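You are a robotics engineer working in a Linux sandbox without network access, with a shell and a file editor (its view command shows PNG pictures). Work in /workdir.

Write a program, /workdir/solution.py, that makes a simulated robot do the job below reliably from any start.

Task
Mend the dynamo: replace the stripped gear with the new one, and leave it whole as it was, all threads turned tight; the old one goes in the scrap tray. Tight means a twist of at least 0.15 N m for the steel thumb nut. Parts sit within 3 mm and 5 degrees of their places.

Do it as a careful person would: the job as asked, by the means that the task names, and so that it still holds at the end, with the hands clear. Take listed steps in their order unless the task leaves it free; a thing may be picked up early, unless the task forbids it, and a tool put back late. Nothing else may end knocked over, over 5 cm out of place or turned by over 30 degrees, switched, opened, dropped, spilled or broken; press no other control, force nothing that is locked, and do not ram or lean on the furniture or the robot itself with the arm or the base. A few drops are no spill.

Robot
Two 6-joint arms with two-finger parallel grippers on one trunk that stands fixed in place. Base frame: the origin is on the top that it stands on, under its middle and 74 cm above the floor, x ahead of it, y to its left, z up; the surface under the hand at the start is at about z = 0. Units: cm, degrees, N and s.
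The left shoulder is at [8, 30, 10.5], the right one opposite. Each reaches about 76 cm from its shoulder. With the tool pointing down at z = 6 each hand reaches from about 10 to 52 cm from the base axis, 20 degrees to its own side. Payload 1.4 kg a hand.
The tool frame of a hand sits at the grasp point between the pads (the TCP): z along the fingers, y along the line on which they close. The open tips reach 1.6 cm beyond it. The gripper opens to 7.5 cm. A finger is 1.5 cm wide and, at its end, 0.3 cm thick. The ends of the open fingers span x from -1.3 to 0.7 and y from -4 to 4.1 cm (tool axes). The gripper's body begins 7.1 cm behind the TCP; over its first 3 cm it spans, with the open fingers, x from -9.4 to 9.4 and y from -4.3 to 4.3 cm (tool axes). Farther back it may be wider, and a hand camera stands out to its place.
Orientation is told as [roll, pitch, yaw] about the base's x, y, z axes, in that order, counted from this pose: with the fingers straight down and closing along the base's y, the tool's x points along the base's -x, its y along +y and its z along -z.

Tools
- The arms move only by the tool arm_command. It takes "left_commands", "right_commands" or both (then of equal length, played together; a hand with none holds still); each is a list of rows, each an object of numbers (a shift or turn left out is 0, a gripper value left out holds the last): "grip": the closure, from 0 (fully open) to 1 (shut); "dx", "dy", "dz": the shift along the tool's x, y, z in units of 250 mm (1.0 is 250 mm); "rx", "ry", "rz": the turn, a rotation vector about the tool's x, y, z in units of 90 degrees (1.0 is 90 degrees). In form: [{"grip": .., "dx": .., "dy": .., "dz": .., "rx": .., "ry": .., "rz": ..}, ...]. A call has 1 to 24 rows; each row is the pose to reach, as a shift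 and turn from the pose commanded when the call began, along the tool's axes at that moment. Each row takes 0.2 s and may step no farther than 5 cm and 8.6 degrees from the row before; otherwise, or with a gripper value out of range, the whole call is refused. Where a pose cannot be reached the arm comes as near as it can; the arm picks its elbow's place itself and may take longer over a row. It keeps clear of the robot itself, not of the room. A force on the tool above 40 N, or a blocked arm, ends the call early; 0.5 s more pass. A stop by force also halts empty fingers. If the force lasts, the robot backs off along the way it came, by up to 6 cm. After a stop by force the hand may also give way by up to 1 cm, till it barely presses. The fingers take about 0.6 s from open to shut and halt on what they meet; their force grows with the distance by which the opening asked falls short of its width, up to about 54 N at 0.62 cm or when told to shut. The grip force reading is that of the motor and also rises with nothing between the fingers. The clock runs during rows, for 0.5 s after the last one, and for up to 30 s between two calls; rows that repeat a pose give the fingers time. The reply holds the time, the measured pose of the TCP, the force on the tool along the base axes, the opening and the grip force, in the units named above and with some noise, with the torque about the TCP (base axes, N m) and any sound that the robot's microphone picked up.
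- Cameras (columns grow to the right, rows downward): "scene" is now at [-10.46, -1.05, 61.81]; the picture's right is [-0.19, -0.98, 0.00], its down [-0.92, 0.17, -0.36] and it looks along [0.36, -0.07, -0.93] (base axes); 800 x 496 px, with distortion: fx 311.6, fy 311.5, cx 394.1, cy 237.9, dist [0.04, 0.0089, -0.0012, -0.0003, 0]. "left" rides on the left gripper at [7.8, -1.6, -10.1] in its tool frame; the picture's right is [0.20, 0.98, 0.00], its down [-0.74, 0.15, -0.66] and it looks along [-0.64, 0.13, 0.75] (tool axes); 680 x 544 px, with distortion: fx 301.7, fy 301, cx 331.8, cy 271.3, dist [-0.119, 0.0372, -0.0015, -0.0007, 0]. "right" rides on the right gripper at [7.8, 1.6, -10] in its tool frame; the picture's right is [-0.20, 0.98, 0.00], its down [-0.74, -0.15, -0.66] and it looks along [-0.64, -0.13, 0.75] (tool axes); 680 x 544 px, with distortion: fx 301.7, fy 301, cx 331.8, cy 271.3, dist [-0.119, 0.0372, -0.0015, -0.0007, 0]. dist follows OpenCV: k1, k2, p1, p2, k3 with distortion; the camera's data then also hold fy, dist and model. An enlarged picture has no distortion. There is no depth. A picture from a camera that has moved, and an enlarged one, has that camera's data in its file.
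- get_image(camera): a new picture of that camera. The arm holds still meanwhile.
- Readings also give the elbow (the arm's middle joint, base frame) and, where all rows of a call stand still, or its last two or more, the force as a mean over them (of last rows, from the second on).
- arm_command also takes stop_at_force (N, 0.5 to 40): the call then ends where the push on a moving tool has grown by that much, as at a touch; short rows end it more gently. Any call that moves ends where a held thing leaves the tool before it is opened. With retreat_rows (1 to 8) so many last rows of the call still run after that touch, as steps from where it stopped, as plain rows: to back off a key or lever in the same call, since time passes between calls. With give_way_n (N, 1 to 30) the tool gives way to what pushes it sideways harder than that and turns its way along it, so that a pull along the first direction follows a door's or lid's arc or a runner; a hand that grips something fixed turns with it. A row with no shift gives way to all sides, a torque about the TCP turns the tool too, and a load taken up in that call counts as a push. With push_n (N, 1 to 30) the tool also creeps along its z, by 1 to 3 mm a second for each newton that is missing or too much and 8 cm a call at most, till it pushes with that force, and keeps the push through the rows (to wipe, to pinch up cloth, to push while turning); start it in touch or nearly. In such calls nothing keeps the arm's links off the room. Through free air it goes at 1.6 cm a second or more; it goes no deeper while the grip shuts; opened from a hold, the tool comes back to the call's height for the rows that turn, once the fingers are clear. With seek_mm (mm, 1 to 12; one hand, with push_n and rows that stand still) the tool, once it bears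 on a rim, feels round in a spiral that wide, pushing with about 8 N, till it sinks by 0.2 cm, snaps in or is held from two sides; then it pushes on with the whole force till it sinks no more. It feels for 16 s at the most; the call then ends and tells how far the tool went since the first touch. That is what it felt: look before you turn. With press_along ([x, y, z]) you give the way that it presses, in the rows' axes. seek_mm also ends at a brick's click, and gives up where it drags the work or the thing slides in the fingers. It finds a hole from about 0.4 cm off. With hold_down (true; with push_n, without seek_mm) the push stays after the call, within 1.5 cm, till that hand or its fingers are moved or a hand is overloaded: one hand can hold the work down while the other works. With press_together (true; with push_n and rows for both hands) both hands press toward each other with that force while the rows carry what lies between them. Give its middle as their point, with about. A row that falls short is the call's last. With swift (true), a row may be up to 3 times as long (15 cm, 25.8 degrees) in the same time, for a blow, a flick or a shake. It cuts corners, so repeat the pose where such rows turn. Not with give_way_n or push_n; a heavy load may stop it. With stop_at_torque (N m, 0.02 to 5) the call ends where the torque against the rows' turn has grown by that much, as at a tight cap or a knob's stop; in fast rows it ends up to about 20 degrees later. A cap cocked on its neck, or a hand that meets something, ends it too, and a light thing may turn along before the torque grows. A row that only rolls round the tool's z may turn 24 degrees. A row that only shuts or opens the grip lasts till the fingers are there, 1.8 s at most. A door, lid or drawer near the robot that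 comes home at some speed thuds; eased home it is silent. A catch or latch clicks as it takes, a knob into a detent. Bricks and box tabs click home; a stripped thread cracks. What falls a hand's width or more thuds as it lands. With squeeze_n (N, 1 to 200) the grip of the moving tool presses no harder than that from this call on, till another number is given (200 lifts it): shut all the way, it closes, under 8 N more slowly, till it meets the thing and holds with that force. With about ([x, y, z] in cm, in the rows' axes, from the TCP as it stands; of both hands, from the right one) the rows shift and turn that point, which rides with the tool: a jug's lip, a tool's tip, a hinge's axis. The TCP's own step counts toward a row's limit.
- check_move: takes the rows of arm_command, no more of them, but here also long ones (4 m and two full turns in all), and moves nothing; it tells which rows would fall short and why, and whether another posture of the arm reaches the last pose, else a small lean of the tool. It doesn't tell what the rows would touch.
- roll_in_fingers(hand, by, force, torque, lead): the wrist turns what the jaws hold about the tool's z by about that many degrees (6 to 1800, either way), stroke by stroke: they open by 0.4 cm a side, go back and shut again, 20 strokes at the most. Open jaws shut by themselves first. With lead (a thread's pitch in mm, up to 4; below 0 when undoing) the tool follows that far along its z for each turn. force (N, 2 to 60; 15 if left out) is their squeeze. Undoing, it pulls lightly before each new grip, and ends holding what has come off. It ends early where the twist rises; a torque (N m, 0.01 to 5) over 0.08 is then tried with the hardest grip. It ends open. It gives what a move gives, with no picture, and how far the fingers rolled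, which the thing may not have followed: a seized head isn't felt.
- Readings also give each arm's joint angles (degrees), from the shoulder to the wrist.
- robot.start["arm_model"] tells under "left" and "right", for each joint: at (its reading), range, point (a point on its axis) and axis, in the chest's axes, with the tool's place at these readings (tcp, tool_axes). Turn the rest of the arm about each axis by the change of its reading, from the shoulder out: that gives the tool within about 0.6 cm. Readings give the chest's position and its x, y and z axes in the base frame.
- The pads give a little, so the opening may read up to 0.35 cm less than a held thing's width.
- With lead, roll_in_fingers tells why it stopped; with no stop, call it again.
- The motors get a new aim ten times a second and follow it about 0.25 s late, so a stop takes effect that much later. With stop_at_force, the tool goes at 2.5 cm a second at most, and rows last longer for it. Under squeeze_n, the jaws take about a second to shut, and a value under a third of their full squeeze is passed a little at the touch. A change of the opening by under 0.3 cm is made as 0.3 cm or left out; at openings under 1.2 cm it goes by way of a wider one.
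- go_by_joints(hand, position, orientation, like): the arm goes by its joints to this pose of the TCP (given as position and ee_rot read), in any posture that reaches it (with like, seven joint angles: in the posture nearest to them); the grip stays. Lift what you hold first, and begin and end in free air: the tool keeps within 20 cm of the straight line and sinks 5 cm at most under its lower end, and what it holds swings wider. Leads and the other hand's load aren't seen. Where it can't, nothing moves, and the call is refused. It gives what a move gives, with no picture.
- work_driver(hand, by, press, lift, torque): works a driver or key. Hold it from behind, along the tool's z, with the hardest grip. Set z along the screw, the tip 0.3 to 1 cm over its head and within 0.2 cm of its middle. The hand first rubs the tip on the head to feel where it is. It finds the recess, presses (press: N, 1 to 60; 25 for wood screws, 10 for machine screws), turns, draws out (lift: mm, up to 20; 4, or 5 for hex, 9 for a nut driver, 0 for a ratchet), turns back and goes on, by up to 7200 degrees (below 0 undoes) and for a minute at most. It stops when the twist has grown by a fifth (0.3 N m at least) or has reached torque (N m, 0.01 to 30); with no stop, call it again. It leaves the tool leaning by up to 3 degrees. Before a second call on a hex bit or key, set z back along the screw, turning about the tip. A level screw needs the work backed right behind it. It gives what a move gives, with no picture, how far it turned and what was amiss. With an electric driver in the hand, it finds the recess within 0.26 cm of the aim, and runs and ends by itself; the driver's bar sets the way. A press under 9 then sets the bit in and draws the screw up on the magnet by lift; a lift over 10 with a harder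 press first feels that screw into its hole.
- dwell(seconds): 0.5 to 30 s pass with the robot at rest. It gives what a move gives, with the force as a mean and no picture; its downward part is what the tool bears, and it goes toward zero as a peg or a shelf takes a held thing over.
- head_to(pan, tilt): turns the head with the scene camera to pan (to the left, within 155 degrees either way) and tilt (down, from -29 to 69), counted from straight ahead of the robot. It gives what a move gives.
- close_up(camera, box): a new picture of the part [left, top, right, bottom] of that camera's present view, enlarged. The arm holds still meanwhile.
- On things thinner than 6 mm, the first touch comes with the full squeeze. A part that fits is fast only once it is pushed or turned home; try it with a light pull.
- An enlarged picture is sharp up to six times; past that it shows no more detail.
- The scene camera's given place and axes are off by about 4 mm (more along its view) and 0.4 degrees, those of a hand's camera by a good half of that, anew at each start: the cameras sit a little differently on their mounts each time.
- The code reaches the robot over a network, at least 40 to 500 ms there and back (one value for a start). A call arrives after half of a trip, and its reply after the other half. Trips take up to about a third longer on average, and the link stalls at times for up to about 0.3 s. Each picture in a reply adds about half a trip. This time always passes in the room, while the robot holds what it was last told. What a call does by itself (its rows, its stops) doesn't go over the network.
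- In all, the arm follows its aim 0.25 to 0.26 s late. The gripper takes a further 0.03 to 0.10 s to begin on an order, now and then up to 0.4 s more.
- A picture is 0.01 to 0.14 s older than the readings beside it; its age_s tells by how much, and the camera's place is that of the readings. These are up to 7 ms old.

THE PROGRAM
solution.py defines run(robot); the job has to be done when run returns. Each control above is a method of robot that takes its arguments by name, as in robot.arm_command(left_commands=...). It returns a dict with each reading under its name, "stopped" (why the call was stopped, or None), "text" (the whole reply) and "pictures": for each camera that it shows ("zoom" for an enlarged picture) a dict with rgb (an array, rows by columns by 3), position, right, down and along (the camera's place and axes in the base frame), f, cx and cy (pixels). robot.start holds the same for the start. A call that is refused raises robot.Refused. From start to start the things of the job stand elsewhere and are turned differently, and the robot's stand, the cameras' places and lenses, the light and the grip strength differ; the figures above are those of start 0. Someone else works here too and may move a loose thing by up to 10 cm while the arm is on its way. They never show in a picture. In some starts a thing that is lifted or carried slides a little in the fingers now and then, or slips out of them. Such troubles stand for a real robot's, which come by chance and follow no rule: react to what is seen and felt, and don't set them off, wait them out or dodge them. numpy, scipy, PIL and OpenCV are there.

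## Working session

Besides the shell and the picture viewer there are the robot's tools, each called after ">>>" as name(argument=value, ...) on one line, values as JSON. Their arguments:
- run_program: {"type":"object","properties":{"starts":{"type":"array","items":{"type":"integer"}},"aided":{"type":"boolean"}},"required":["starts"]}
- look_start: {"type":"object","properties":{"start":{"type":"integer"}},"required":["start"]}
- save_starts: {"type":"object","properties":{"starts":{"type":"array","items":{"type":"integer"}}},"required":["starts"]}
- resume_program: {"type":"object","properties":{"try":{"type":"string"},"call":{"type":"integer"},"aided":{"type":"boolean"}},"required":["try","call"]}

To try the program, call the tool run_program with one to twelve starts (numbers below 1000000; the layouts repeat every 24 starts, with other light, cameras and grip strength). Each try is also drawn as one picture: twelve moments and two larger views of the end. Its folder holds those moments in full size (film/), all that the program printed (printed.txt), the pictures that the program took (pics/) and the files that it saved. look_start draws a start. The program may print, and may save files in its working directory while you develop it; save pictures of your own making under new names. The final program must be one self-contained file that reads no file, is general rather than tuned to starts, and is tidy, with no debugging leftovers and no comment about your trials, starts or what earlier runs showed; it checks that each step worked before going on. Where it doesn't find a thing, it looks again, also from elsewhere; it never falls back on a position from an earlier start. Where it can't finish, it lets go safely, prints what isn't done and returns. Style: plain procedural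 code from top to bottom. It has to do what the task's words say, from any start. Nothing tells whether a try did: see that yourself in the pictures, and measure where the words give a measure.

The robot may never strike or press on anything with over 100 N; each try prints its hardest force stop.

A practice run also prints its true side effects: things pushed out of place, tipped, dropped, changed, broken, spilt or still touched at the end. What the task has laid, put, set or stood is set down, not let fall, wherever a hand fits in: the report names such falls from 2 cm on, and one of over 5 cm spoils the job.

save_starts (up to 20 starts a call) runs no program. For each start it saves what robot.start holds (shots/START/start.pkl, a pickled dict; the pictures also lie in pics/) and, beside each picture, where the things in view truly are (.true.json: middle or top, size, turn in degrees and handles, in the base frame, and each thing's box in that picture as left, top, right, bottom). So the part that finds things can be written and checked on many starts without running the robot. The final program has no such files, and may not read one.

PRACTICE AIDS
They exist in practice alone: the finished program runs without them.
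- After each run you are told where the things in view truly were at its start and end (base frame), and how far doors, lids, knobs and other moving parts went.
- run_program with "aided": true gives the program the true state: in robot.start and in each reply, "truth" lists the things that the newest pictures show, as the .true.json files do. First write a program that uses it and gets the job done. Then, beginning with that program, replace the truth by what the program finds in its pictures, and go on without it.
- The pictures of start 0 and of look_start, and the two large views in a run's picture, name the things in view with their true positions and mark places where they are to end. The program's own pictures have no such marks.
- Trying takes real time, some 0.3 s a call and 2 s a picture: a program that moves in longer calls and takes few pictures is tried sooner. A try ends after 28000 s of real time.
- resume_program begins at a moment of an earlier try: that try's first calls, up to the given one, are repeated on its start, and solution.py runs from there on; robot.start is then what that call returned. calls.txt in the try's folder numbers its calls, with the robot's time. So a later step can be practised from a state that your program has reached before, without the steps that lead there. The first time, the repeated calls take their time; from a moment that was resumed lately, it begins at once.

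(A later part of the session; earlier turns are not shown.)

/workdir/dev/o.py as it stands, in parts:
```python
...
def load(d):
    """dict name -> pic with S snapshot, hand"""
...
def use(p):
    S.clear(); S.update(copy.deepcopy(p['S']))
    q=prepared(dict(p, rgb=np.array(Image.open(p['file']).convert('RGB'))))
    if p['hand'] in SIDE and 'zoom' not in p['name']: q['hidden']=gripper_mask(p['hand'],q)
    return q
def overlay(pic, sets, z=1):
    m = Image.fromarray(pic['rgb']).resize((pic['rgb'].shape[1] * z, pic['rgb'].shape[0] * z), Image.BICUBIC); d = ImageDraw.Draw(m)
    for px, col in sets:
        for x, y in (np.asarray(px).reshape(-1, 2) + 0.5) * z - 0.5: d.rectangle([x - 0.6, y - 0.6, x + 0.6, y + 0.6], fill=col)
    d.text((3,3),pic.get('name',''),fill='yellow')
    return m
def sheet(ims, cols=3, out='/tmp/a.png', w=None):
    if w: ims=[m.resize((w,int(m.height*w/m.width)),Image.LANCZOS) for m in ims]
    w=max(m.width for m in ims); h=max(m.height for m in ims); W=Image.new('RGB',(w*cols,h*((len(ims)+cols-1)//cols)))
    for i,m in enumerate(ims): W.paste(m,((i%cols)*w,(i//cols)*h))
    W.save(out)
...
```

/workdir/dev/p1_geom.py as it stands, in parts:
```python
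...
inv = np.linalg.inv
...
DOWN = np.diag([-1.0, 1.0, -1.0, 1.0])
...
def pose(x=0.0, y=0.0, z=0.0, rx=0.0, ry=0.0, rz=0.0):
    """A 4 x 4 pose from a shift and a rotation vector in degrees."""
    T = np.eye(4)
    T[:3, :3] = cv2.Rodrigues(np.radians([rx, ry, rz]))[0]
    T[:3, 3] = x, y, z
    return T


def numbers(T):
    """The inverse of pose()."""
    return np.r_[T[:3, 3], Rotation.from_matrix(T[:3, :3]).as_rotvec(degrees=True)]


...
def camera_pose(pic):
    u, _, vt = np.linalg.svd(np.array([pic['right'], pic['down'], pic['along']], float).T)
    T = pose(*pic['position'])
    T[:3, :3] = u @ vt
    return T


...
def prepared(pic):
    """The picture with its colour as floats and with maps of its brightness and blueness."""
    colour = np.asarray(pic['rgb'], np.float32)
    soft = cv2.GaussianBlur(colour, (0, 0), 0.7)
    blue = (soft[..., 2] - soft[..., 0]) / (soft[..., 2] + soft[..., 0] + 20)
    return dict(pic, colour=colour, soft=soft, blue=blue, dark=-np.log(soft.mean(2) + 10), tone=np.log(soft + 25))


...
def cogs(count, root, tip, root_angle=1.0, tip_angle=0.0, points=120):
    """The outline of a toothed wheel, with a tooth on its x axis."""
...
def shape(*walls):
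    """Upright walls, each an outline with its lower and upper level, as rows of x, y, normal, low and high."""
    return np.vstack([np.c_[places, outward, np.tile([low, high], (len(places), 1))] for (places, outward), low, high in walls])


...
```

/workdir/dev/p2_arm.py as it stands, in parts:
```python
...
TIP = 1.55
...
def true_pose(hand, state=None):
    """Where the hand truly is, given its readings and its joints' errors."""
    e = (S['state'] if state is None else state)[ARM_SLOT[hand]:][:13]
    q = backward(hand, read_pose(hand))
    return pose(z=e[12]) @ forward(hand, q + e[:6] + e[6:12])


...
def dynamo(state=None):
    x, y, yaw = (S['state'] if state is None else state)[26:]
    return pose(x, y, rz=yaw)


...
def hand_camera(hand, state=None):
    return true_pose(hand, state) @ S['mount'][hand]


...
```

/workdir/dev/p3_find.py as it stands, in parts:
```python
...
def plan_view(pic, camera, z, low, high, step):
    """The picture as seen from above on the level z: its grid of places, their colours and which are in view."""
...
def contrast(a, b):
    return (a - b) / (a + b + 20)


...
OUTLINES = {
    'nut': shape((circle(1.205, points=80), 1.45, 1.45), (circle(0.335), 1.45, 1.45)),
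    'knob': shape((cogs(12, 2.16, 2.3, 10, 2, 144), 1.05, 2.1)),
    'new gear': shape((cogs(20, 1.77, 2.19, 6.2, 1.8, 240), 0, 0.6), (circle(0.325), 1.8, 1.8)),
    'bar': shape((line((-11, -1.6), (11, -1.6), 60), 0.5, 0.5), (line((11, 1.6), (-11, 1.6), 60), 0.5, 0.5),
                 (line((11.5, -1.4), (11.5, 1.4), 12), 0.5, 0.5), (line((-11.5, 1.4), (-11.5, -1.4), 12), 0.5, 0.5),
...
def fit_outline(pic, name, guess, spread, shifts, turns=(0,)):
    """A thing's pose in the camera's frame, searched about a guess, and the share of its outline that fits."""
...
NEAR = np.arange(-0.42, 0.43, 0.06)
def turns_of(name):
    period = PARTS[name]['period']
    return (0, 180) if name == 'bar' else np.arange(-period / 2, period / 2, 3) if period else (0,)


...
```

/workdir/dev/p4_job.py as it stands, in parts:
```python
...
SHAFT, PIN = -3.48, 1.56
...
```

```bash
cd /workdir; cat runs/022_start0/printed.txt | cut -c1-200 | head -100
```

```text
[507 951s w201] case left 0 surprise 0.0 [0. 0. 0. 0. 0. 0.]
[507 951s w201] spot knob 0.99 0.89 [14.85 47.25  0.    0.    0.    0.  ] [14.86 47.23  0.   -0.03  0.02 10.43]
[509 954s w204] closely knob 0.76 [14.72 47.05  0.36  1.31 -0.14 10.94]
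[511 958s w205] lower 0.08 
[512 960s w207] gripped at [-42.69   6.28   2.56] [ -0.3   0.3 147.2] F [-0.5, 0.0, 0.4] T [-0.02, -0.02, -0.01] w 4.38 32.5  
[514 962s w209] in hand knob 1 0.62 [ -0.19   0.07   0.01  -0.25  -1.4  -61.11]
[517 969s w215] in hand knob 1 0.68 [ -0.21   0.07   0.02  -0.23  -1.76 -61.35]
[521 974s w221]   hover [[-0.03, -0.08, -0.08]] [-0.4  0.2  0.1]
[523 976s w224]   hover [[0.01, 0.03, 0.07]] [ 0.4 -0.1  0.1]
[525 979s w226] down at [-3.38 -0.08  9.81] [1.  1.1 1.4] F [0.7, 0.5, -0.1] T [0.02, 0.01, -0.02] w 4.38 32.3  
[ -3.58  -0.04   7.62   0.07  -0.19 -59.91] [([18.2, 7.6, 8.5], -106.0, 1, [7.3, 9.6])]
[527 982s w230] down at [-3.35 -0.12  9.6 ] [1.1 1.  1.4] F [0.8, -0.5, 0.7] T [0.01, 0.04, 0.0] w 4.38 32.6  
[ -3.57  -0.05   7.44   0.22  -0.2  -59.89] [([18.2, 7.6, 8.3], -106.0, 1, [7.1, 9.4])]
[529 984s w234] down at [-3.35 -0.15  9.47] [1.1 1.1 1.5] F [0.0, 0.8, 0.5] T [0.02, -0.01, -0.02] w 4.38 32.4  
[ -3.56  -0.08   7.29   0.2   -0.19 -59.89] [([18.2, 7.6, 8.1], -106.0, 1, [7.0, 9.3])]
[531 986s w238] down at [-3.36 -0.13  9.32] [1.1 1.1 1.5] F [0.1, 0.0, 0.6] T [0.01, 0.04, -0.03] w 4.38 32.6  
[ -3.56  -0.08   7.14   0.15  -0.21 -59.88] [([18.2, 7.6, 8.0], -106.0, 1, [6.8, 9.1])]
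[533 989s w241] down at [-3.38 -0.13  9.19] [1.  1.1 1.5] F [2.1, -3.4, 6.5] T [-0.03, 0.03, 0.0] w 4.38 32.5  
[ -3.6   -0.08   7.05   0.13  -0.2  -59.91] [([18.2, 7.6, 7.9], -106.0, 1, [6.7, 9.1])]
[535 991s w246] down at [-3.47 -0.1   9.16] [1.  1.1 1.5] F [1.9, -3.4, 12.7] T [-0.08, 0.07, 0.01] w 4.38 32.4  
[ -3.64  -0.08   7.03   0.15  -0.25 -59.93] [([18.1, 7.7, 7.9], -106.0, 1, [6.7, 9.0])]
[537 994s w250] down at [-3.45 -0.18  9.18] [1.  1.2 1.3] F [2.5, -3.0, 15.1] T [-0.07, 0.08, -0.03] w 4.38 32.3  
[ -3.67  -0.07   7.03   0.15  -0.15 -59.94] [([18.2, 7.7, 7.9], -106.0, 1, [6.7, 9.0])]
[539 996s w255] down at [-3.45 -0.13  9.08] [1.2 1.  1.4] F [1.9, -2.5, 18.4] T [-0.03, 0.08, -0.02] w 4.38 32.0  ['heard: snap']
[ -3.64  -0.07   6.93   0.33  -0.25 -59.96] [([18.2, 7.7, 7.8], -106.0, 1, [6.6, 8.9])]
[541 998s w259] down at [-3.55 -0.13  9.03] [1.2 1.1 1.5] F [1.3, -2.8, 21.3] T [0.03, 0.17, 0.0] w 4.38 32.4  
[542 998s w261] case left 101 surprise 4.2 [ 0.01 -0.05  0.01  0.24  0.07 -0.09]
[542 998s w261] case left 101 surprise 3.6 [ 0.01 -0.08  0.    0.17  0.07 -0.09]
[ -3.65  -0.07   6.93   0.4   -0.28 -59.98] [([18.2, 7.7, 7.8], -106.0, 1, [6.6, 8.9])]
[543 1002s w265] push at [-3.54 -0.12  8.99] [1.2 1.  1.4] F [0.7, -1.5, 25.4] T [-0.04, 0.12, -0.03] w 4.38 33.0  
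[544 1002s w266] case left 99 surprise 5.2 [ 0.02 -0.06  0.04  0.25  0.03 -0.03]
[544 1002s w266] case left 95 surprise 4.2 [ 0.04 -0.09  0.02  0.12  0.01 -0.09]
[ -3.65  -0.08   6.9    0.46  -0.24 -60.05] [([18.2, 7.7, 7.8], -106.0, 1, [6.6, 9.0])] [([18.2, 7.7, 5.7], -76.0, 1, [3.9, 7.5])]
[545 1002s w268] in hand knob 1 0.63 [ -0.22   0.06   0.02   0.18  -1.94 -61.26]
[546 1005s w272] up at [-3.41 -0.13  9.13] [1.3 0.8 1.3] F [0.3, -2.9, 22.3] T [0.03, 0.13, 0.01] w 4.38 32.8  
[ -3.64  -0.06   6.94   0.85  -0.53 -59.91] [([18.2, 7.7, 7.8], -106.0, 1, [6.6, 9.0])] [([19.1, 4.3, 3.6], -76.0, 0, [0.0, 7.1])]
[548 1007s w276] up at [-3.35 -0.09  9.19] [1.3 0.6 1.4] F [-0.3, -2.5, 19.4] T [0.05, 0.1, 0.0] w 4.38 32.4  
[549 1007s w277] case left 99 surprise 4.8 [ 0.01  0.06  0.02 -0.28  0.03  0.02]
[ -3.66  -0.07   6.95   0.96  -0.64 -59.94] [([18.2, 7.7, 7.8], -106.0, 1, [6.6, 9.0])] [([19.1, 4.3, 3.6], -76.0, 0, [0.0, 7.1])]
[550 1010s w280] up at [-3.46 -0.13  9.14] [1.3 0.8 1.3] F [0.0, 0.3, 14.5] T [-0.05, 0.08, 0.0] w 4.38 32.1  
[ -3.65  -0.06   6.94   0.87  -0.52 -59.93] [([18.2, 7.7, 7.8], -106.0, 1, [6.6, 9.0])] [([19.1, 4.3, 3.6], -76.0, 0, [0.0, 7.1])]
[552 1012s w284] up at [-3.44 -0.15  9.18] [1.1 0.9 1.3] F [-1.6, 2.4, 8.2] T [-0.02, 0.01, 0.03] w 4.38 32.4  
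[ -3.64  -0.06   6.95   0.7   -0.41 -59.94] [([18.2, 7.7, 7.8], -106.0, 1, [6.6, 9.0])] [([19.1, 4.3, 3.6], -76.0, 0, [0.0, 7.1])]
[554 1014s w288] up at [-3.45 -0.13  9.17] [1.1 1.  1.3] F [-2.2, 3.3, 1.5] T [-0.07, -0.02, 0.0] w 4.38 32.3  
[ -3.64  -0.06   6.95   0.67  -0.38 -59.94] [([18.2, 7.7, 7.8], -106.0, 1, [6.6, 9.0])] [([19.1, 4.3, 3.6], -76.0, 0, [0.0, 7.1])]
[556 1017s w292] up at [-3.39 -0.14  9.18] [1.1 1.1 1.3] F [-1.8, 2.5, -1.4] T [-0.03, -0.02, 0.0] w 4.38 32.5  
[ -3.6   -0.06   6.98   0.61  -0.27 -59.89] [([18.2, 7.7, 7.8], -106.0, 1, [6.7, 9.0])] [([19.1, 4.3, 3.6], -76.0, 0, [0.0, 7.1])]
[558 1021s w299] push at [-3.66 -0.14  8.83] [1.1 1.2 1.4] F [0.1, -2.4, 25.9] T [-0.07, 0.07, 0.0] w 4.38 32.4  
[559 1021s w301] case left 41 surprise 0.8 [ 0.02 -0.    0.    0.    0.07 -0.05]
[559 1021s w301] case left 57 surprise 0.8 [ 0.08 -0.15 -0.13  0.03  0.05 -0.07]
[ -3.64  -0.11   6.67   0.65  -0.3  -59.99] [([18.2, 7.7, 7.8], -106.0, 1, [6.6, 9.0])] [([18.2, 7.7, 5.7], -76.0, 1, [3.9, 7.5])]
[([18.2, 7.7, 7.8], -106.0, 0, [6.7, 8.9])]
[567 1030s w308]   settle [-0.13 -0.06  0.12  0.05 -0.46  0.05]
2.42
[569 1033s w311]  at [-10.02  -0.01   8.31] [-0.2 -0.1 20.2] F [-0.5, 2.2, 0.6] T [-0.02, 0.0, 0.02] w 2.42 53.6  
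[571 1035s w315] -3 at [-10.06  -0.06   8.31] [-0.  -0.1 18.9] F [1.5, -1.2, -0.3] T [-0.04, 0.18, 0.29] w 2.42 53.4  
       [([16.7, 14.0, 7.2], -44.0, 0, [6.4, 7.9])] [([19.1, 4.3, 3.6], -76.0, 0, [0.0, 7.1])]
[573 1037s w320] -3 at [-10.06  -0.07   8.31] [ 0.1 -0.2 16.2] F [-2.5, 1.3, -0.1] T [0.0, 0.02, 0.31] w 2.42 53.8  
       [([16.7, 14.0, 7.2], -47.0, 0, [6.4, 7.9])] [([19.1, 4.3, 3.6], -76.0, 0, [0.0, 7.1])]
[575 1039s w324] -3 at [-10.06  -0.07   8.3 ] [ 0.2 -0.1 13.9] F [-0.5, 0.7, 0.4] T [-0.03, -0.05, 0.38] w 2.42 54.2  
       [([16.7, 14.0, 7.2], -49.0, 0, [6.4, 7.9])] [([19.1, 4.3, 3.6], -76.0, 0, [0.0, 7.1])]
[577 1041s w328] -3 at [-10.07  -0.08   8.3 ] [ 0.3 -0.3 11.1] F [-1.0, 1.7, -0.2] T [0.08, -0.21, 0.37] w 2.4 54.0  
       [([16.7, 14.0, 7.2], -51.0, 0, [6.4, 7.9])] [([19.1, 4.3, 3.6], -76.0, 0, [0.0, 7.1])]
[579 1044s w333] -3 at [-10.07  -0.08   8.3 ] [ 0.3 -0.4  8.2] F [1.2, -1.1, -0.2] T [-0.03, -0.15, 0.45] w 2.4 53.8  
       [([16.7, 14.0, 7.2], -52.0, 0, [6.4, 7.9])] [([19.1, 4.3, 3.6], -76.0, 0, [0.0, 7.1])]
[581 1046s w338] -3 at [-10.07  -0.07   8.3 ] [ 0.3 -0.4  5.4] F [0.5, -0.2, -0.1] T [-0.04, -0.08, 0.48] w 2.4 54.0  
       [([16.7, 14.0, 7.2], -54.0, 0, [6.4, 7.9])] [([19.1, 4.3, 3.6], -76.0, 0, [0.0, 7.1])]
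[583 1048s w342] -3 at [-10.09  -0.07   8.3 ] [ 0.3 -0.5  2.7] F [1.4, -1.4, 0.0] T [-0.09, -0.02, 0.55] w 2.4 54.0  
       [([16.7, 14.0, 7.2], -56.0, 0, [6.4, 7.9])] [([19.1, 4.3, 3.6], -76.0, 0, [0.0, 7.1])]
[585 1050s w346] -3 at [-10.1   -0.08   8.29] [ 0.6 -0.4 -0.2] F [-0.2, 2.9, -0.6] T [-0.13, 0.01, 0.56] w 2.4 54.1  
       [([16.7, 14.0, 7.2], -58.0, 0, [6.4, 7.9])] [([19.1, 4.3, 3.6], -76.0, 0, [0.0, 7.1])]
[587 1052s w351] -3 at [-10.09  -0.08   8.29] [ 0.7 -0.4 -3.1] F [2.2, -1.7, 1.0] T [-0.1, -0.05, 0.62] w 2.4 54.3  
       [([16.7, 14.0, 7.2], -60.0, 0, [6.4, 7.9])] [([19.1, 4.3, 3.6], -76.0, 0, [0.0, 7.1])]
[589 1054s w356] -3 at [-10.12  -0.07   8.29] [ 0.7 -0.6 -5.8] F [1.3, 0.4, 0.9] T [-0.1, 0.02, 0.58] w 2.4 53.6  
       [([16.7, 14.0, 7.2], -61.0, 0, [6.4, 7.9])] [([19.1, 4.3, 3.6], -76.0, 0, [0.0, 7.1])]
[591 1056s w362] -3 at [-10.11  -0.07   8.29] [ 0.7 -0.5 -8.8] F [4.1, -0.1, 2.1] T [-0.1, 0.33, 0.71] w 2.42 53.9  
       [([16.7, 14.0, 7.2], -62.0, 0, [6.4, 7.9])] [([19.1, 4.3, 3.6], -76.0, 0, [0.0, 7.1])]
[593 1059s w368] -3 at [-10.11  -0.06   8.29] [  0.6  -0.7 -11.5] F [-0.1, -1.7, 0.5] T [-0.12, -0.18, 0.64] w 2.4 53.5  
       [([16.7, 14.0, 7.2], -64.0, 0, [6.4, 7.9])] [([19.1, 4.3, 3.6], -76.0, 0, [0.0, 7.1])]
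[595 1061s w372] 3 at [-10.11  -0.05   8.27] [  0.4  -0.6 -11.8] F [-1.6, -1.9, 0.4] T [-0.08, -0.22, 0.18] w 2.4 54.2  
       [([16.7, 14.0, 7.2], -64.0, 0, [6.4, 7.9])] [([19.1, 4.3, 3.6], -76.0, 0, [0.0, 7.1])]
[597 1063s w377] 3 at [-10.1   -0.05   8.28] [  0.   -0.3 -11.3] F [-5.0, 0.6, 0.3] T [0.1, -0.38, -0.18] w 2.4 54.7  
       [([16.7, 14.0, 7.2], -64.0, 0, [6.4, 7.9])] [([19.1, 4.3, 3.6], -76.0, 0, [0.0, 7.1])]
[599 1065s w382] 3 at [-10.11  -0.03   8.28] [-0.4 -0.5 -9.6] F [-2.7, -0.7, -0.1] T [-0.05, -0.07, -0.44] w 2.42 54.3  
       [([16.7, 14.0, 7.2], -64.0, 0, [6.4, 7.9])] [([19.1, 4.3, 3.6], -76.0, 0, [0.0, 7.1])]
[601 1067s w386] 3 at [-10.08  -0.05   8.28] [-0.4 -0.3 -6.8] F [-2.7, -0.2, 0.1] T [0.09, -0.11, -0.39] w 2.4 54.1  
       [([16.7, 14.0, 7.2], -63.0, 0, [6.4, 7.9])] [([19.1, 4.3, 3.6], -76.0, 0, [0.0, 7.1])]
[603 1069s w391] 3 at [-10.07  -0.05   8.28] [-0.3 -0.4 -4.4] F [-2.1, -1.8, -1.0] T [-0.02, -0.26, -0.52] w 2.4 54.0  
       [([16.7, 14.0, 7.2], -62.0, 0, [6.4, 7.9])] [([19.1, 4.3, 3.6], -76.0, 0, [0.0, 7.1])]
[605 1072s w395] 3 at [-10.07  -0.05   8.27] [-0.3 -0.4 -1.8] F [-1.8, 1.3, 0.5] T [-0.03, 0.1, -0.54] w 2.4 53.4  
       [([16.7, 14.0, 7.2], -61.0, 0, [6.4, 7.9])] [([19.1, 4.3, 3.6], -76.0, 0, [0.0, 7.1])]
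[607 1074s w400] 3 at [-10.07  -0.06   8.26] [-0.1 -0.4  1.4] F [1.5, -0.6, 1.8] T [-0.07, 0.18, -0.43] w 2.4 53.8  
       [([16.7, 14.0, 7.2], -58.0, 0, [6.4, 7.9])] [([19.1, 4.3, 3.6], -76.0, 0, [0.0, 7.1])]
[609 1076s w405] 3 at [-10.06  -0.05   8.27] [-0.3 -0.3  5.1] F [-1.8, -2.3, -0.1] T [0.09, -0.32, -0.42] w 2.4 54.7  
       [([16.7, 14.0, 7.2], -55.0, 0, [6.4, 7.9])] [([19.1, 4.3, 3.6], -76.0, 0, [0.0, 7.1])]
[611 1078s w410] 3 at [-10.06  -0.06   8.27] [-0.1 -0.2  7.9] F [-1.2, 2.5, -0.3] T [-0.11, 0.13, -0.41] w 2.4 54.0  
       [([16.7, 14.0, 7.2], -52.0, 0, [6.4, 7.9])] [([19.1, 4.3, 3.6], -76.0, 0, [0.0, 7.1])]
[613 1080s w415] 3 at [-10.07  -0.06   8.27] [-0.1 -0.4 11.5] F [-0.4, -2.5, 1.5] T [0.04, -0.17, -0.33] w 2.4 54.3  
       [([16.7, 14.0, 7.2], -49.0, 0, [6.4, 7.9])] [([19.1, 4.3, 3.6], -76.0, 0, [0.0, 7.1])]
[615 1082s w420] 3 at [-10.08  -0.06   8.28] [-0.1 -0.5 14.7] F [-0.2, -2.2, 1.2] T [0.08, 0.03, -0.3] w 2.4 54.4  
```

```bash
cd /workdir/dev; python3 - <<'E'
import pickle
L=pickle.load(open('../runs/013_start0/log.pkl','rb'))
for i in range(24,33):
    k,a,e=L[i]
    print(i,k,len(a.get('left_commands',[])),e.get('left_position'),e.get('left_force'),[l for l in e['text'].split('\n') if 'heard' in l or 'stop' in l],[(t['centre'],t['yaw'],t['tilt']) for t in e.get('truth',[]) if t['name'] in('dynamo case','hand knob')], [k for k in e if k not in ('S','pics','truth','text') and 'left' not in k and 'right' not in k])
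L=pickle.load(open('../runs/022_start0/log.pkl','rb'))
print({k:v for k,v in L[35][2].items() if k not in('S','pics','truth')})
E
cat > t15.py <<'E'
exec(open('/workdir/dev/o.py').read())
P=load('022_start0'); DBG={}
ims=[]
for n,p in P.items():
    if 'zoom' in n:
        pic=use(p); h='left'; cam=hand_camera(h)
        guess={509:pose(14.8,47.1,0,rz=11)}.get(p['call'], None)
        if guess is None: guess=true_pose(h)@DOWN@pose(z=-TIP-0.65,rz=-1)
        f,fit=fit_outline(pic,'knob',inv(cam)@guess,(0.4, 0.15, 0.3, 0.5, 2, 4), (NEAR,NEAR,[0]),turns_of('knob'))
        print(n,p['call'],fit,numbers(inv(dynamo())@cam@f))
        ims.append(overlay(pic,[(DBG['at'],'cyan'),(DBG['bad'],'red')]))
sheet(ims[:1]+ims[2:],2)
E
rm -f /tmp/a.png; python3 t15.py
```

```text
24 arm_command 3 [18.24, 7.04, 8.79] [0.6, 0.5, 2.0] [] [([19.1, 4.2, 3.6], -77.0, 0), ([18.4, 7.7, 7.8], -77.0, 0)] ['stopped', 'time', 'chest position', 'chest axes', 'head pan, tilt']
25 get_image 0 None None [] [([19.1, 4.2, 3.6], -77.0, 0), ([18.4, 7.7, 7.8], -77.0, 0)] ['stopped', 'taken']
26 arm_command 3 [18.16, 7.03, 8.71] [0.3, -1.0, 0.2] [] [([19.1, 4.2, 3.6], -77.0, 0), ([18.4, 7.6, 7.8], -77.0, 0)] ['stopped', 'time', 'chest position', 'chest axes', 'head pan, tilt']
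27 arm_command 6 [18.19, 6.94, 10.19] [0.2, -0.7, -2.1] ['heard: pop'] [([19.1, 4.2, 3.6], -77.0, 0), ([18.4, 7.5, 9.3], -77.0, 0)] ['stopped', 'time', 'chest position', 'chest axes', 'head pan, tilt', 'heard']
28 get_image 0 None None [] [([19.1, 4.2, 3.6], -77.0, 0), ([18.4, 7.5, 9.3], -77.0, 0)] ['stopped', 'taken']
29 close_up 0 None None [] [([19.1, 4.2, 3.6], -77.0, 0), ([18.4, 7.5, 9.3], -77.0, 0)] ['stopped', '3.69 times; it has an f, cx and cy of its own']
30 arm_command 1 [18.19, 6.96, 12.23] [0.1, 0.2, -2.3] [] [([19.1, 4.2, 3.6], -77.0, 0), ([18.4, 7.5, 11.3], -77.0, 0)] ['stopped', 'time', 'chest position', 'chest axes', 'head pan, tilt']
31 get_image 0 None None [] [([19.1, 4.2, 3.6], -77.0, 0), ([18.4, 7.5, 11.3], -77.0, 0)] ['stopped', 'taken']
32 close_up 0 None None [] [([19.1, 4.2, 3.6], -77.0, 0), ([18.4, 7.5, 11.3], -77.0, 0)] ['stopped', '3.66 times; it has an f, cx and cy of its own']
{'stopped': None, 'text': "time: 996.0\nleft_position: [17.95, 6.98, 8.78]\nleft_ee_rot: [0.0, -0.2, -78.6]\nleft_force: [1.9, -2.5, 18.4]\nleft_mean force: [1.23, -2.58, 18.3]\nleft_torque: [-0.03, 0.08, -0.02]\nleft_grip_width: 4.38\nleft_finger_force: 32.0\nleft_joint angles: [64.8, 6.9, 0.0, 105.7, 67.2, 89.9, -13.8]\nleft_elbow: [8.21, 25.3, 36.7]\nright_position: [22.1, -29.72, 13.03]\nright_ee_rot: [0.1, -3.6, -1.7]\nright_force: [0.7, 0.3, -0.3]\nright_mean force: [-0.03, -0.15, 0.13]\nright_torque: [0.04, 0.05, -0.01]\nright_grip_width: 3.58\nright_finger_force: 0.0\nright_joint angles: [0.5, -18.1, 0.0, 118.0, 76.5, 90.0, 2.2]\nright_elbow: [-0.21, -30.01, 35.59]\nleft joints allow a turn about the tool's z of: [110.0, -140.0]\nchest position: [0.01, 0.01, 10.48]\nchest axes: [[1.0, 0.0, 0.0001], [0.0, 1.0, 0.0], [-0.0001, 0.0, 1.0]]\nhead pan, tilt: [-10.7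, 68.8]\nheard: snap", 'time': 996.0, 'left_position': [17.95, 6.98, 8.78], 'left_ee_rot': [0.0, -0.2, -78.6], 'left_force': [1.9, -2.5, 18.4], 'left_mean force': [1.23, -2.58, 18.3], 'left_torque': [-0.03, 0.08, -0.02], 'left_grip_width': 4.38, 'left_finger_force': 32.0, 'left_joint angles': [64.8, 6.9, 0.0, 105.7, 67.2, 89.9, -13.8], 'left_elbow': [8.21, 25.3, 36.7], 'right_position': [22.1, -29.72, 13.03], 'right_ee_rot': [0.1, -3.6, -1.7], 'right_force': [0.7, 0.3, -0.3], 'right_mean force': [-0.03, -0.15, 0.13], 'right_torque': [0.04, 0.05, -0.01], 'right_grip_width': 3.58, 'right_finger_force': 0.0, 'right_joint angles': [0.5, -18.1, 0.0, 118.0, 76.5, 90.0, 2.2], 'right_elbow': [-0.21, -30.01, 35.59], "left joints allow a turn about the tool's z of": [110.0, -140.0], 'chest position': [0.01, 0.01, 10.48], 'chest axes': [[1.0, 0.0, 0.0001], [0.0, 1.0, 0.0], [-0.0001, 0.0, 1.0]], 'head pan, tilt': [-10.7, 68.8], 'heard': 'snap'}
574_zoom 509 0.6458333333333334 [-42.659   6.323   0.25   -0.277   0.381  87.608]
579_zoom 514 0.6666666666666666 [-42.622   6.168   2.272   1.501  -0.469 146.66 ]
582_zoom 517 0.6666666666666666 [-3.653  0.015  9.162 -0.327 -1.429 -0.897]
589_zoom 524 0.6666666666666666 [-3.457  0.038  7.859  0.687 -0.548  0.389]
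611_zoom 545 0.6388888888888888 [-3.618 -0.058  6.883  1.087 -1.19   0.268]
```

View /tmp/a.png

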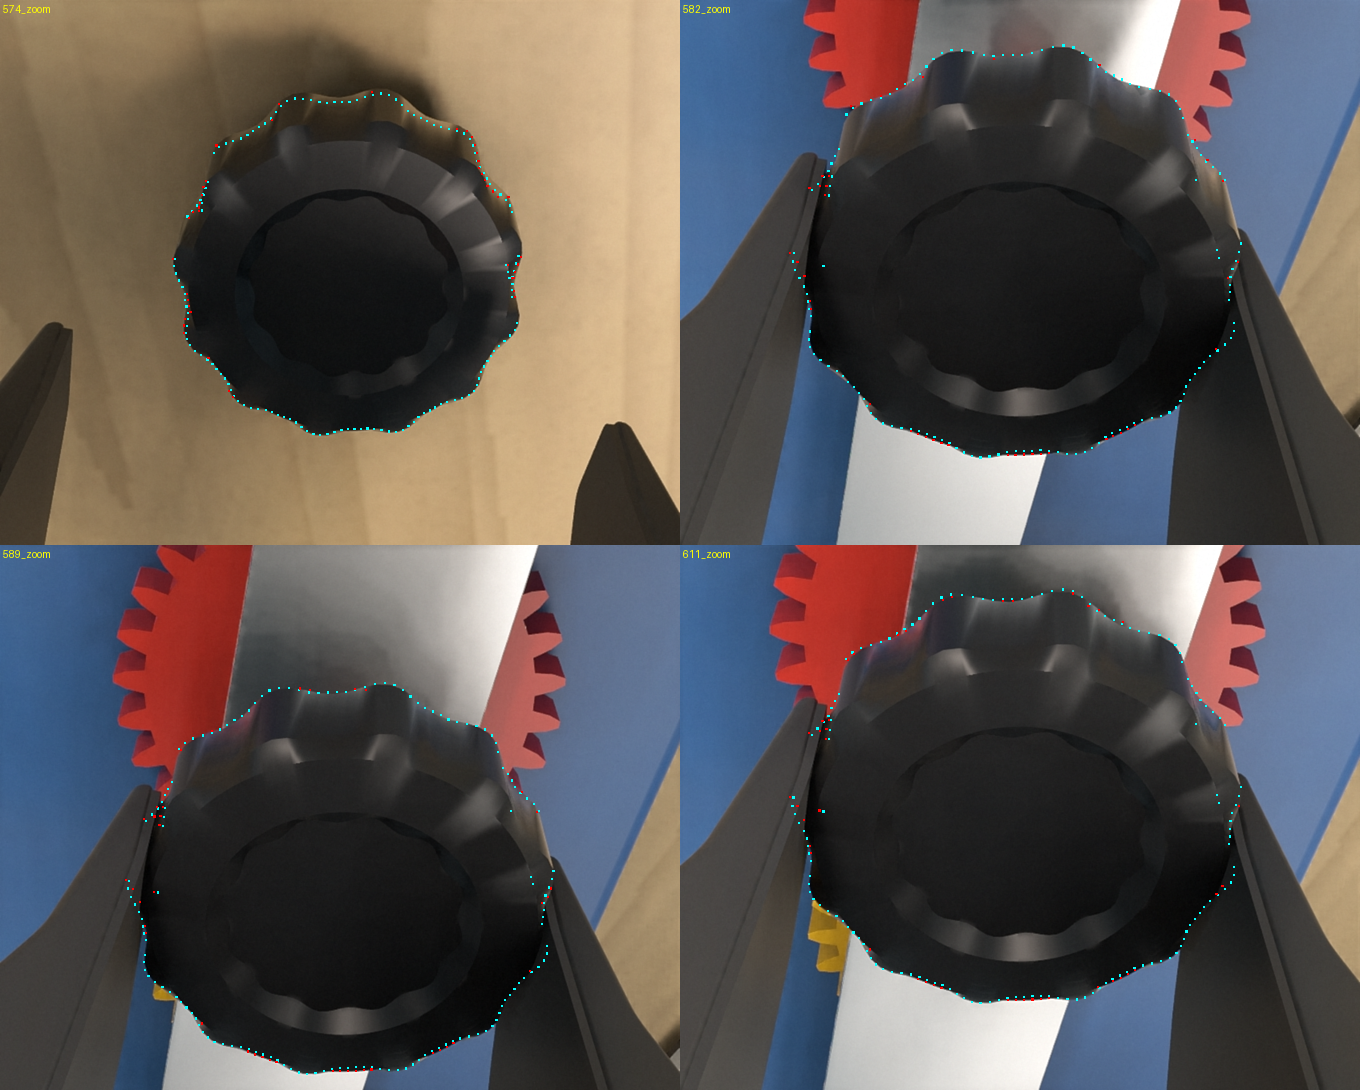

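```bash
cd /workdir/dev; cat > t16.py <<'E'
exec(open('/workdir/dev/o.py').read())
from scipy.optimize import least_squares
DBG={}
cases=[]
for run in ('013_start0','022_start0'):
  P=load(run)
  for n,p in P.items():
    if 'zoom' in n and p['call'] in ((22,23) if run[2]=='3' else (509,545)):
        pic=use(p); cam=hand_camera('left')
        T=dynamo()@pose(SHAFT,0,6.65) if p['call']!=509 else pose(14.85,47.2,0.0,rz=11)
        cases.append((n,pic,inv(cam)@T)); print(n,p['call'])
for root,tip,low,high in ((2.16,2.3,1.05,2.1),(2.2,2.34,1.05,2.1),(2.16,2.3,0.9,2.1),(2.18,2.33,1.0,2.1),(2.18,2.33,1.1,2.2),(2.18,2.33,1.2,2.2),(2.2,2.35,1.1,2.1),(2.2,2.35,1.2,2.1),(2.2,2.35,1.2,2.0),(2.2,2.37,1.1,2.0),(2.22,2.38,1.2,2.0),(2.22,2.38,1.3,2.0)):
    OUTLINES['knob']=shape((cogs(12, root,tip, 10, 2, 144), low,high))
    s=f'{root} {tip} {low} {high}: '
    for n,pic,G in cases:
        f,fit=fit_outline(pic,'knob',G,(0.4, 0.4, 0.4, 0.3, 0.3, 4), (NEAR,NEAR,[0]),turns_of('knob'))
        s+=f' | {fit:.2f} {(inv(G)@f)[:3,3].round(2)}'
    print(s)
E
python3 t16.py
```

```text
028_zoom 23
574_zoom 509
611_zoom 545
2.16 2.3 1.05 2.1:  | 0.59 [ 0.09 -0.02  0.13] | 0.65 [-0.14 -0.08  0.28] | 0.50 [-0.08 -0.06  0.17]
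2.2 2.34 1.05 2.1:  | 0.72 [ 0.05 -0.02  0.12] | 0.72 [-0.12 -0.05  0.18] | 0.64 [-0.05 -0.05  0.09]
2.16 2.3 0.9 2.1:  | 0.70 [ 0.02 -0.03  0.21] | 0.61 [-0.11  0.01  0.15] | 0.67 [-0.09 -0.06  0.18]
2.18 2.33 1.0 2.1:  | 0.69 [ 0.03 -0.03  0.15] | 0.69 [-0.14 -0.06  0.22] | 0.62 [-0.07 -0.06  0.12]
2.18 2.33 1.1 2.2:  | 0.69 [ 0.03 -0.03  0.05] | 0.69 [-0.14 -0.06  0.12] | 0.62 [-0.08 -0.06  0.04]
2.18 2.33 1.2 2.2:  | 0.62 [-0.01 -0.04  0.1 ] | 0.62 [-0.14 -0.07  0.13] | 0.54 [-0.13 -0.07  0.08]
2.2 2.35 1.1 2.1:  | 0.62 [ 0.05 -0.03  0.1 ] | 0.65 [-0.12 -0.    0.11] | 0.53 [-0.08 -0.06  0.1 ]
2.2 2.35 1.2 2.1:  | 0.56 [ 0.06 -0.02  0.09] | 0.69 [-0.12 -0.01  0.12] | 0.56 [-0.   -0.04  0.03]
2.2 2.35 1.2 2.0:  | 0.62 [ 0.17 -0.01  0.08] | 0.73 [-0.09  0.05  0.13] | 0.53 [ 0.02 -0.03  0.11]
2.2 2.37 1.1 2.0:  | 0.57 [ 0.23  0.   -0.  ] | 0.61 [-0.09  0.07  0.08] | 0.50 [ 0.07 -0.02  0.05]
2.22 2.38 1.2 2.0:  | 0.61 [ 0.23 -0.   -0.03] | 0.65 [-0.07  0.11 -0.  ] | 0.55 [ 0.08 -0.02  0.02]
2.22 2.38 1.3 2.0:  | 0.55 [ 0.24 -0.   -0.03] | 0.65 [-0.08  0.1   0.02] | 0.48 [ 0.08 -0.02  0.02]
```

```bash
cd /workdir/dev; cat > t17.py <<'E'
exec(open('/workdir/dev/o.py').read())
def is_bare(colour):
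    hue = np.stack([contrast(colour[..., 0], colour[..., 2]), contrast(colour[..., 0], colour[..., 1])], -1)
    usual = np.median(hue[(hue[..., 0] > 0.07) & (hue[..., 0] < 0.36)], 0)
    return (hue[...,0]>0.5*usual[0])&(hue[...,0]<usual[0]+0.17) & (np.abs(hue[...,1]-usual[1])<0.06), usual
ims=[]
for s in range(0,20):
    st=pickle.load(open(f'/workdir/shots/{s}/start.pkl','rb'))
    pic=prepared(st['pictures']['left']); pic['name']=str(s)
    g,col,seen=plan_view(pic,camera_pose(pic),0,(10,15),(50,65),0.2)
    b,u=is_bare(col); print(s,u.round(2),end='; ')
    col=col*seen[...,None]; col2=col.copy(); col2[~b]=col2[~b]*0.5+np.array([120,0,120])*1.0
    m=Image.fromarray(np.uint8(np.clip(col2,0,255))[::-1,::-1]); ImageDraw.Draw(m).text((3,3),str(s),fill='yellow'); ims.append(m)
    f=sorted(glob.glob(f'/workdir/shots/{s}/**/*scene.true.json',recursive=True)); d=json.load(open(f[0])); d=d if isinstance(d,list) else d.get('things',d)
    print([(t['name'],t.get('yaw')) for t in d if t['name'] in('dynamo case','hand knob','large gear','stripped gear')],[(t['name'],t['centre']) for t in d if 'centre' in t and (t['centre'][1]>38 or t['centre'][1]<-30) and t['centre'][0]<55])
sheet(ims,5)
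E
rm -f /tmp/a.png; python3 t17.py
```

```text
0 [0.2  0.08]; [('dynamo case', -77.0), ('large gear', -77.0), ('hand knob', -77.0), ('stripped gear', -68.0)] [('orange t-shirt', [28.9, 64.7, 3.1])]
1 [0.2  0.07]; [('dynamo case', -101.0), ('large gear', -101.0), ('hand knob', -101.0), ('stripped gear', -92.0)] [('orange t-shirt', [28.9, 64.7, 3.1])]
2 [0.19 0.06]; [('dynamo case', -81.0), ('large gear', -81.0), ('hand knob', -81.0), ('stripped gear', -72.0)] [('orange t-shirt', [28.9, 64.7, 3.1])]
3 [0.12 0.02]; [('dynamo case', -104.0), ('large gear', -104.0), ('hand knob', -104.0), ('stripped gear', -95.0)] [('orange t-shirt', [28.9, 64.7, 3.1])]
4 [0.19 0.05]; [('dynamo case', -67.0), ('large gear', -67.0), ('hand knob', -67.0), ('stripped gear', -58.0)] [('orange t-shirt', [28.9, 64.7, 3.1])]
5 [0.2  0.07]; [('dynamo case', -77.0), ('large gear', -77.0), ('hand knob', -77.0), ('stripped gear', -68.0)] [('orange t-shirt', [28.9, 64.7, 3.1])]
6 [0.21 0.08]; [('dynamo case', -83.0), ('large gear', -83.0), ('hand knob', -83.0), ('stripped gear', -74.0)] [('orange t-shirt', [28.9, 64.7, 3.1])]
7 [0.18 0.06]; [('dynamo case', -83.0), ('large gear', -83.0), ('hand knob', -83.0), ('stripped gear', -74.0)] [('orange t-shirt', [28.9, 64.7, 3.1])]
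8 [0.23 0.09]; [('dynamo case', -98.0), ('large gear', -98.0), ('hand knob', -98.0), ('stripped gear', -89.0)] [('orange t-shirt', [28.9, 64.7, 3.1])]
9 [0.19 0.06]; [('dynamo case', -110.0), ('large gear', -110.0), ('hand knob', -110.0), ('stripped gear', -101.0)] [('orange t-shirt', [28.9, 64.7, 3.1])]
10 [0.21 0.08]; [('dynamo case', -72.0), ('large gear', -72.0), ('hand knob', -72.0), ('stripped gear', -63.0)] [('orange t-shirt', [28.9, 64.7, 3.1])]
11 [0.24 0.08]; [('dynamo case', -93.0), ('large gear', -93.0), ('hand knob', -93.0), ('stripped gear', -84.0)] [('orange t-shirt', [28.9, 64.7, 3.1])]
12 [0.24 0.1 ]; [('dynamo case', -79.0), ('large gear', -79.0), ('hand knob', -79.0), ('stripped gear', -70.0)] [('orange t-shirt', [28.9, 64.7, 3.1])]
13 [0.18 0.06]; [('dynamo case', -82.0), ('large gear', -82.0), ('hand knob', -82.0), ('stripped gear', -73.0)] [('orange t-shirt', [28.9, 64.7, 3.1])]
14 [0.2  0.06]; [('dynamo case', -90.0), ('large gear', -90.0), ('hand knob', -90.0), ('stripped gear', -81.0)] [('orange t-shirt', [28.9, 64.7, 3.1])]
15 [0.18 0.05]; [('dynamo case', -93.0), ('large gear', -93.0), ('hand knob', -93.0), ('stripped gear', -84.0)] [('orange t-shirt', [28.9, 69.7, 3.1])]
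16 [0.22 0.08]; [('dynamo case', -76.0), ('large gear', -76.0), ('hand knob', -76.0), ('stripped gear', -67.0)] [('orange t-shirt', [28.9, 64.7, 3.1])]
17 [0.2  0.08]; [('dynamo case', -84.0), ('large gear', -84.0), ('hand knob', -84.0), ('stripped gear', -75.0)] [('orange t-shirt', [28.9, 64.7, 3.1])]
18 [0.19 0.06]; [('dynamo case', -97.0), ('large gear', -97.0), ('hand knob', -97.0), ('stripped gear', -88.0)] [('orange t-shirt', [28.9, 64.7, 3.1])]
19 [0.24 0.1 ]; [('dynamo case', -91.0), ('large gear', -91.0), ('hand knob', -91.0), ('stripped gear', -82.0)] [('orange t-shirt', [28.9, 64.7, 3.1])]
```

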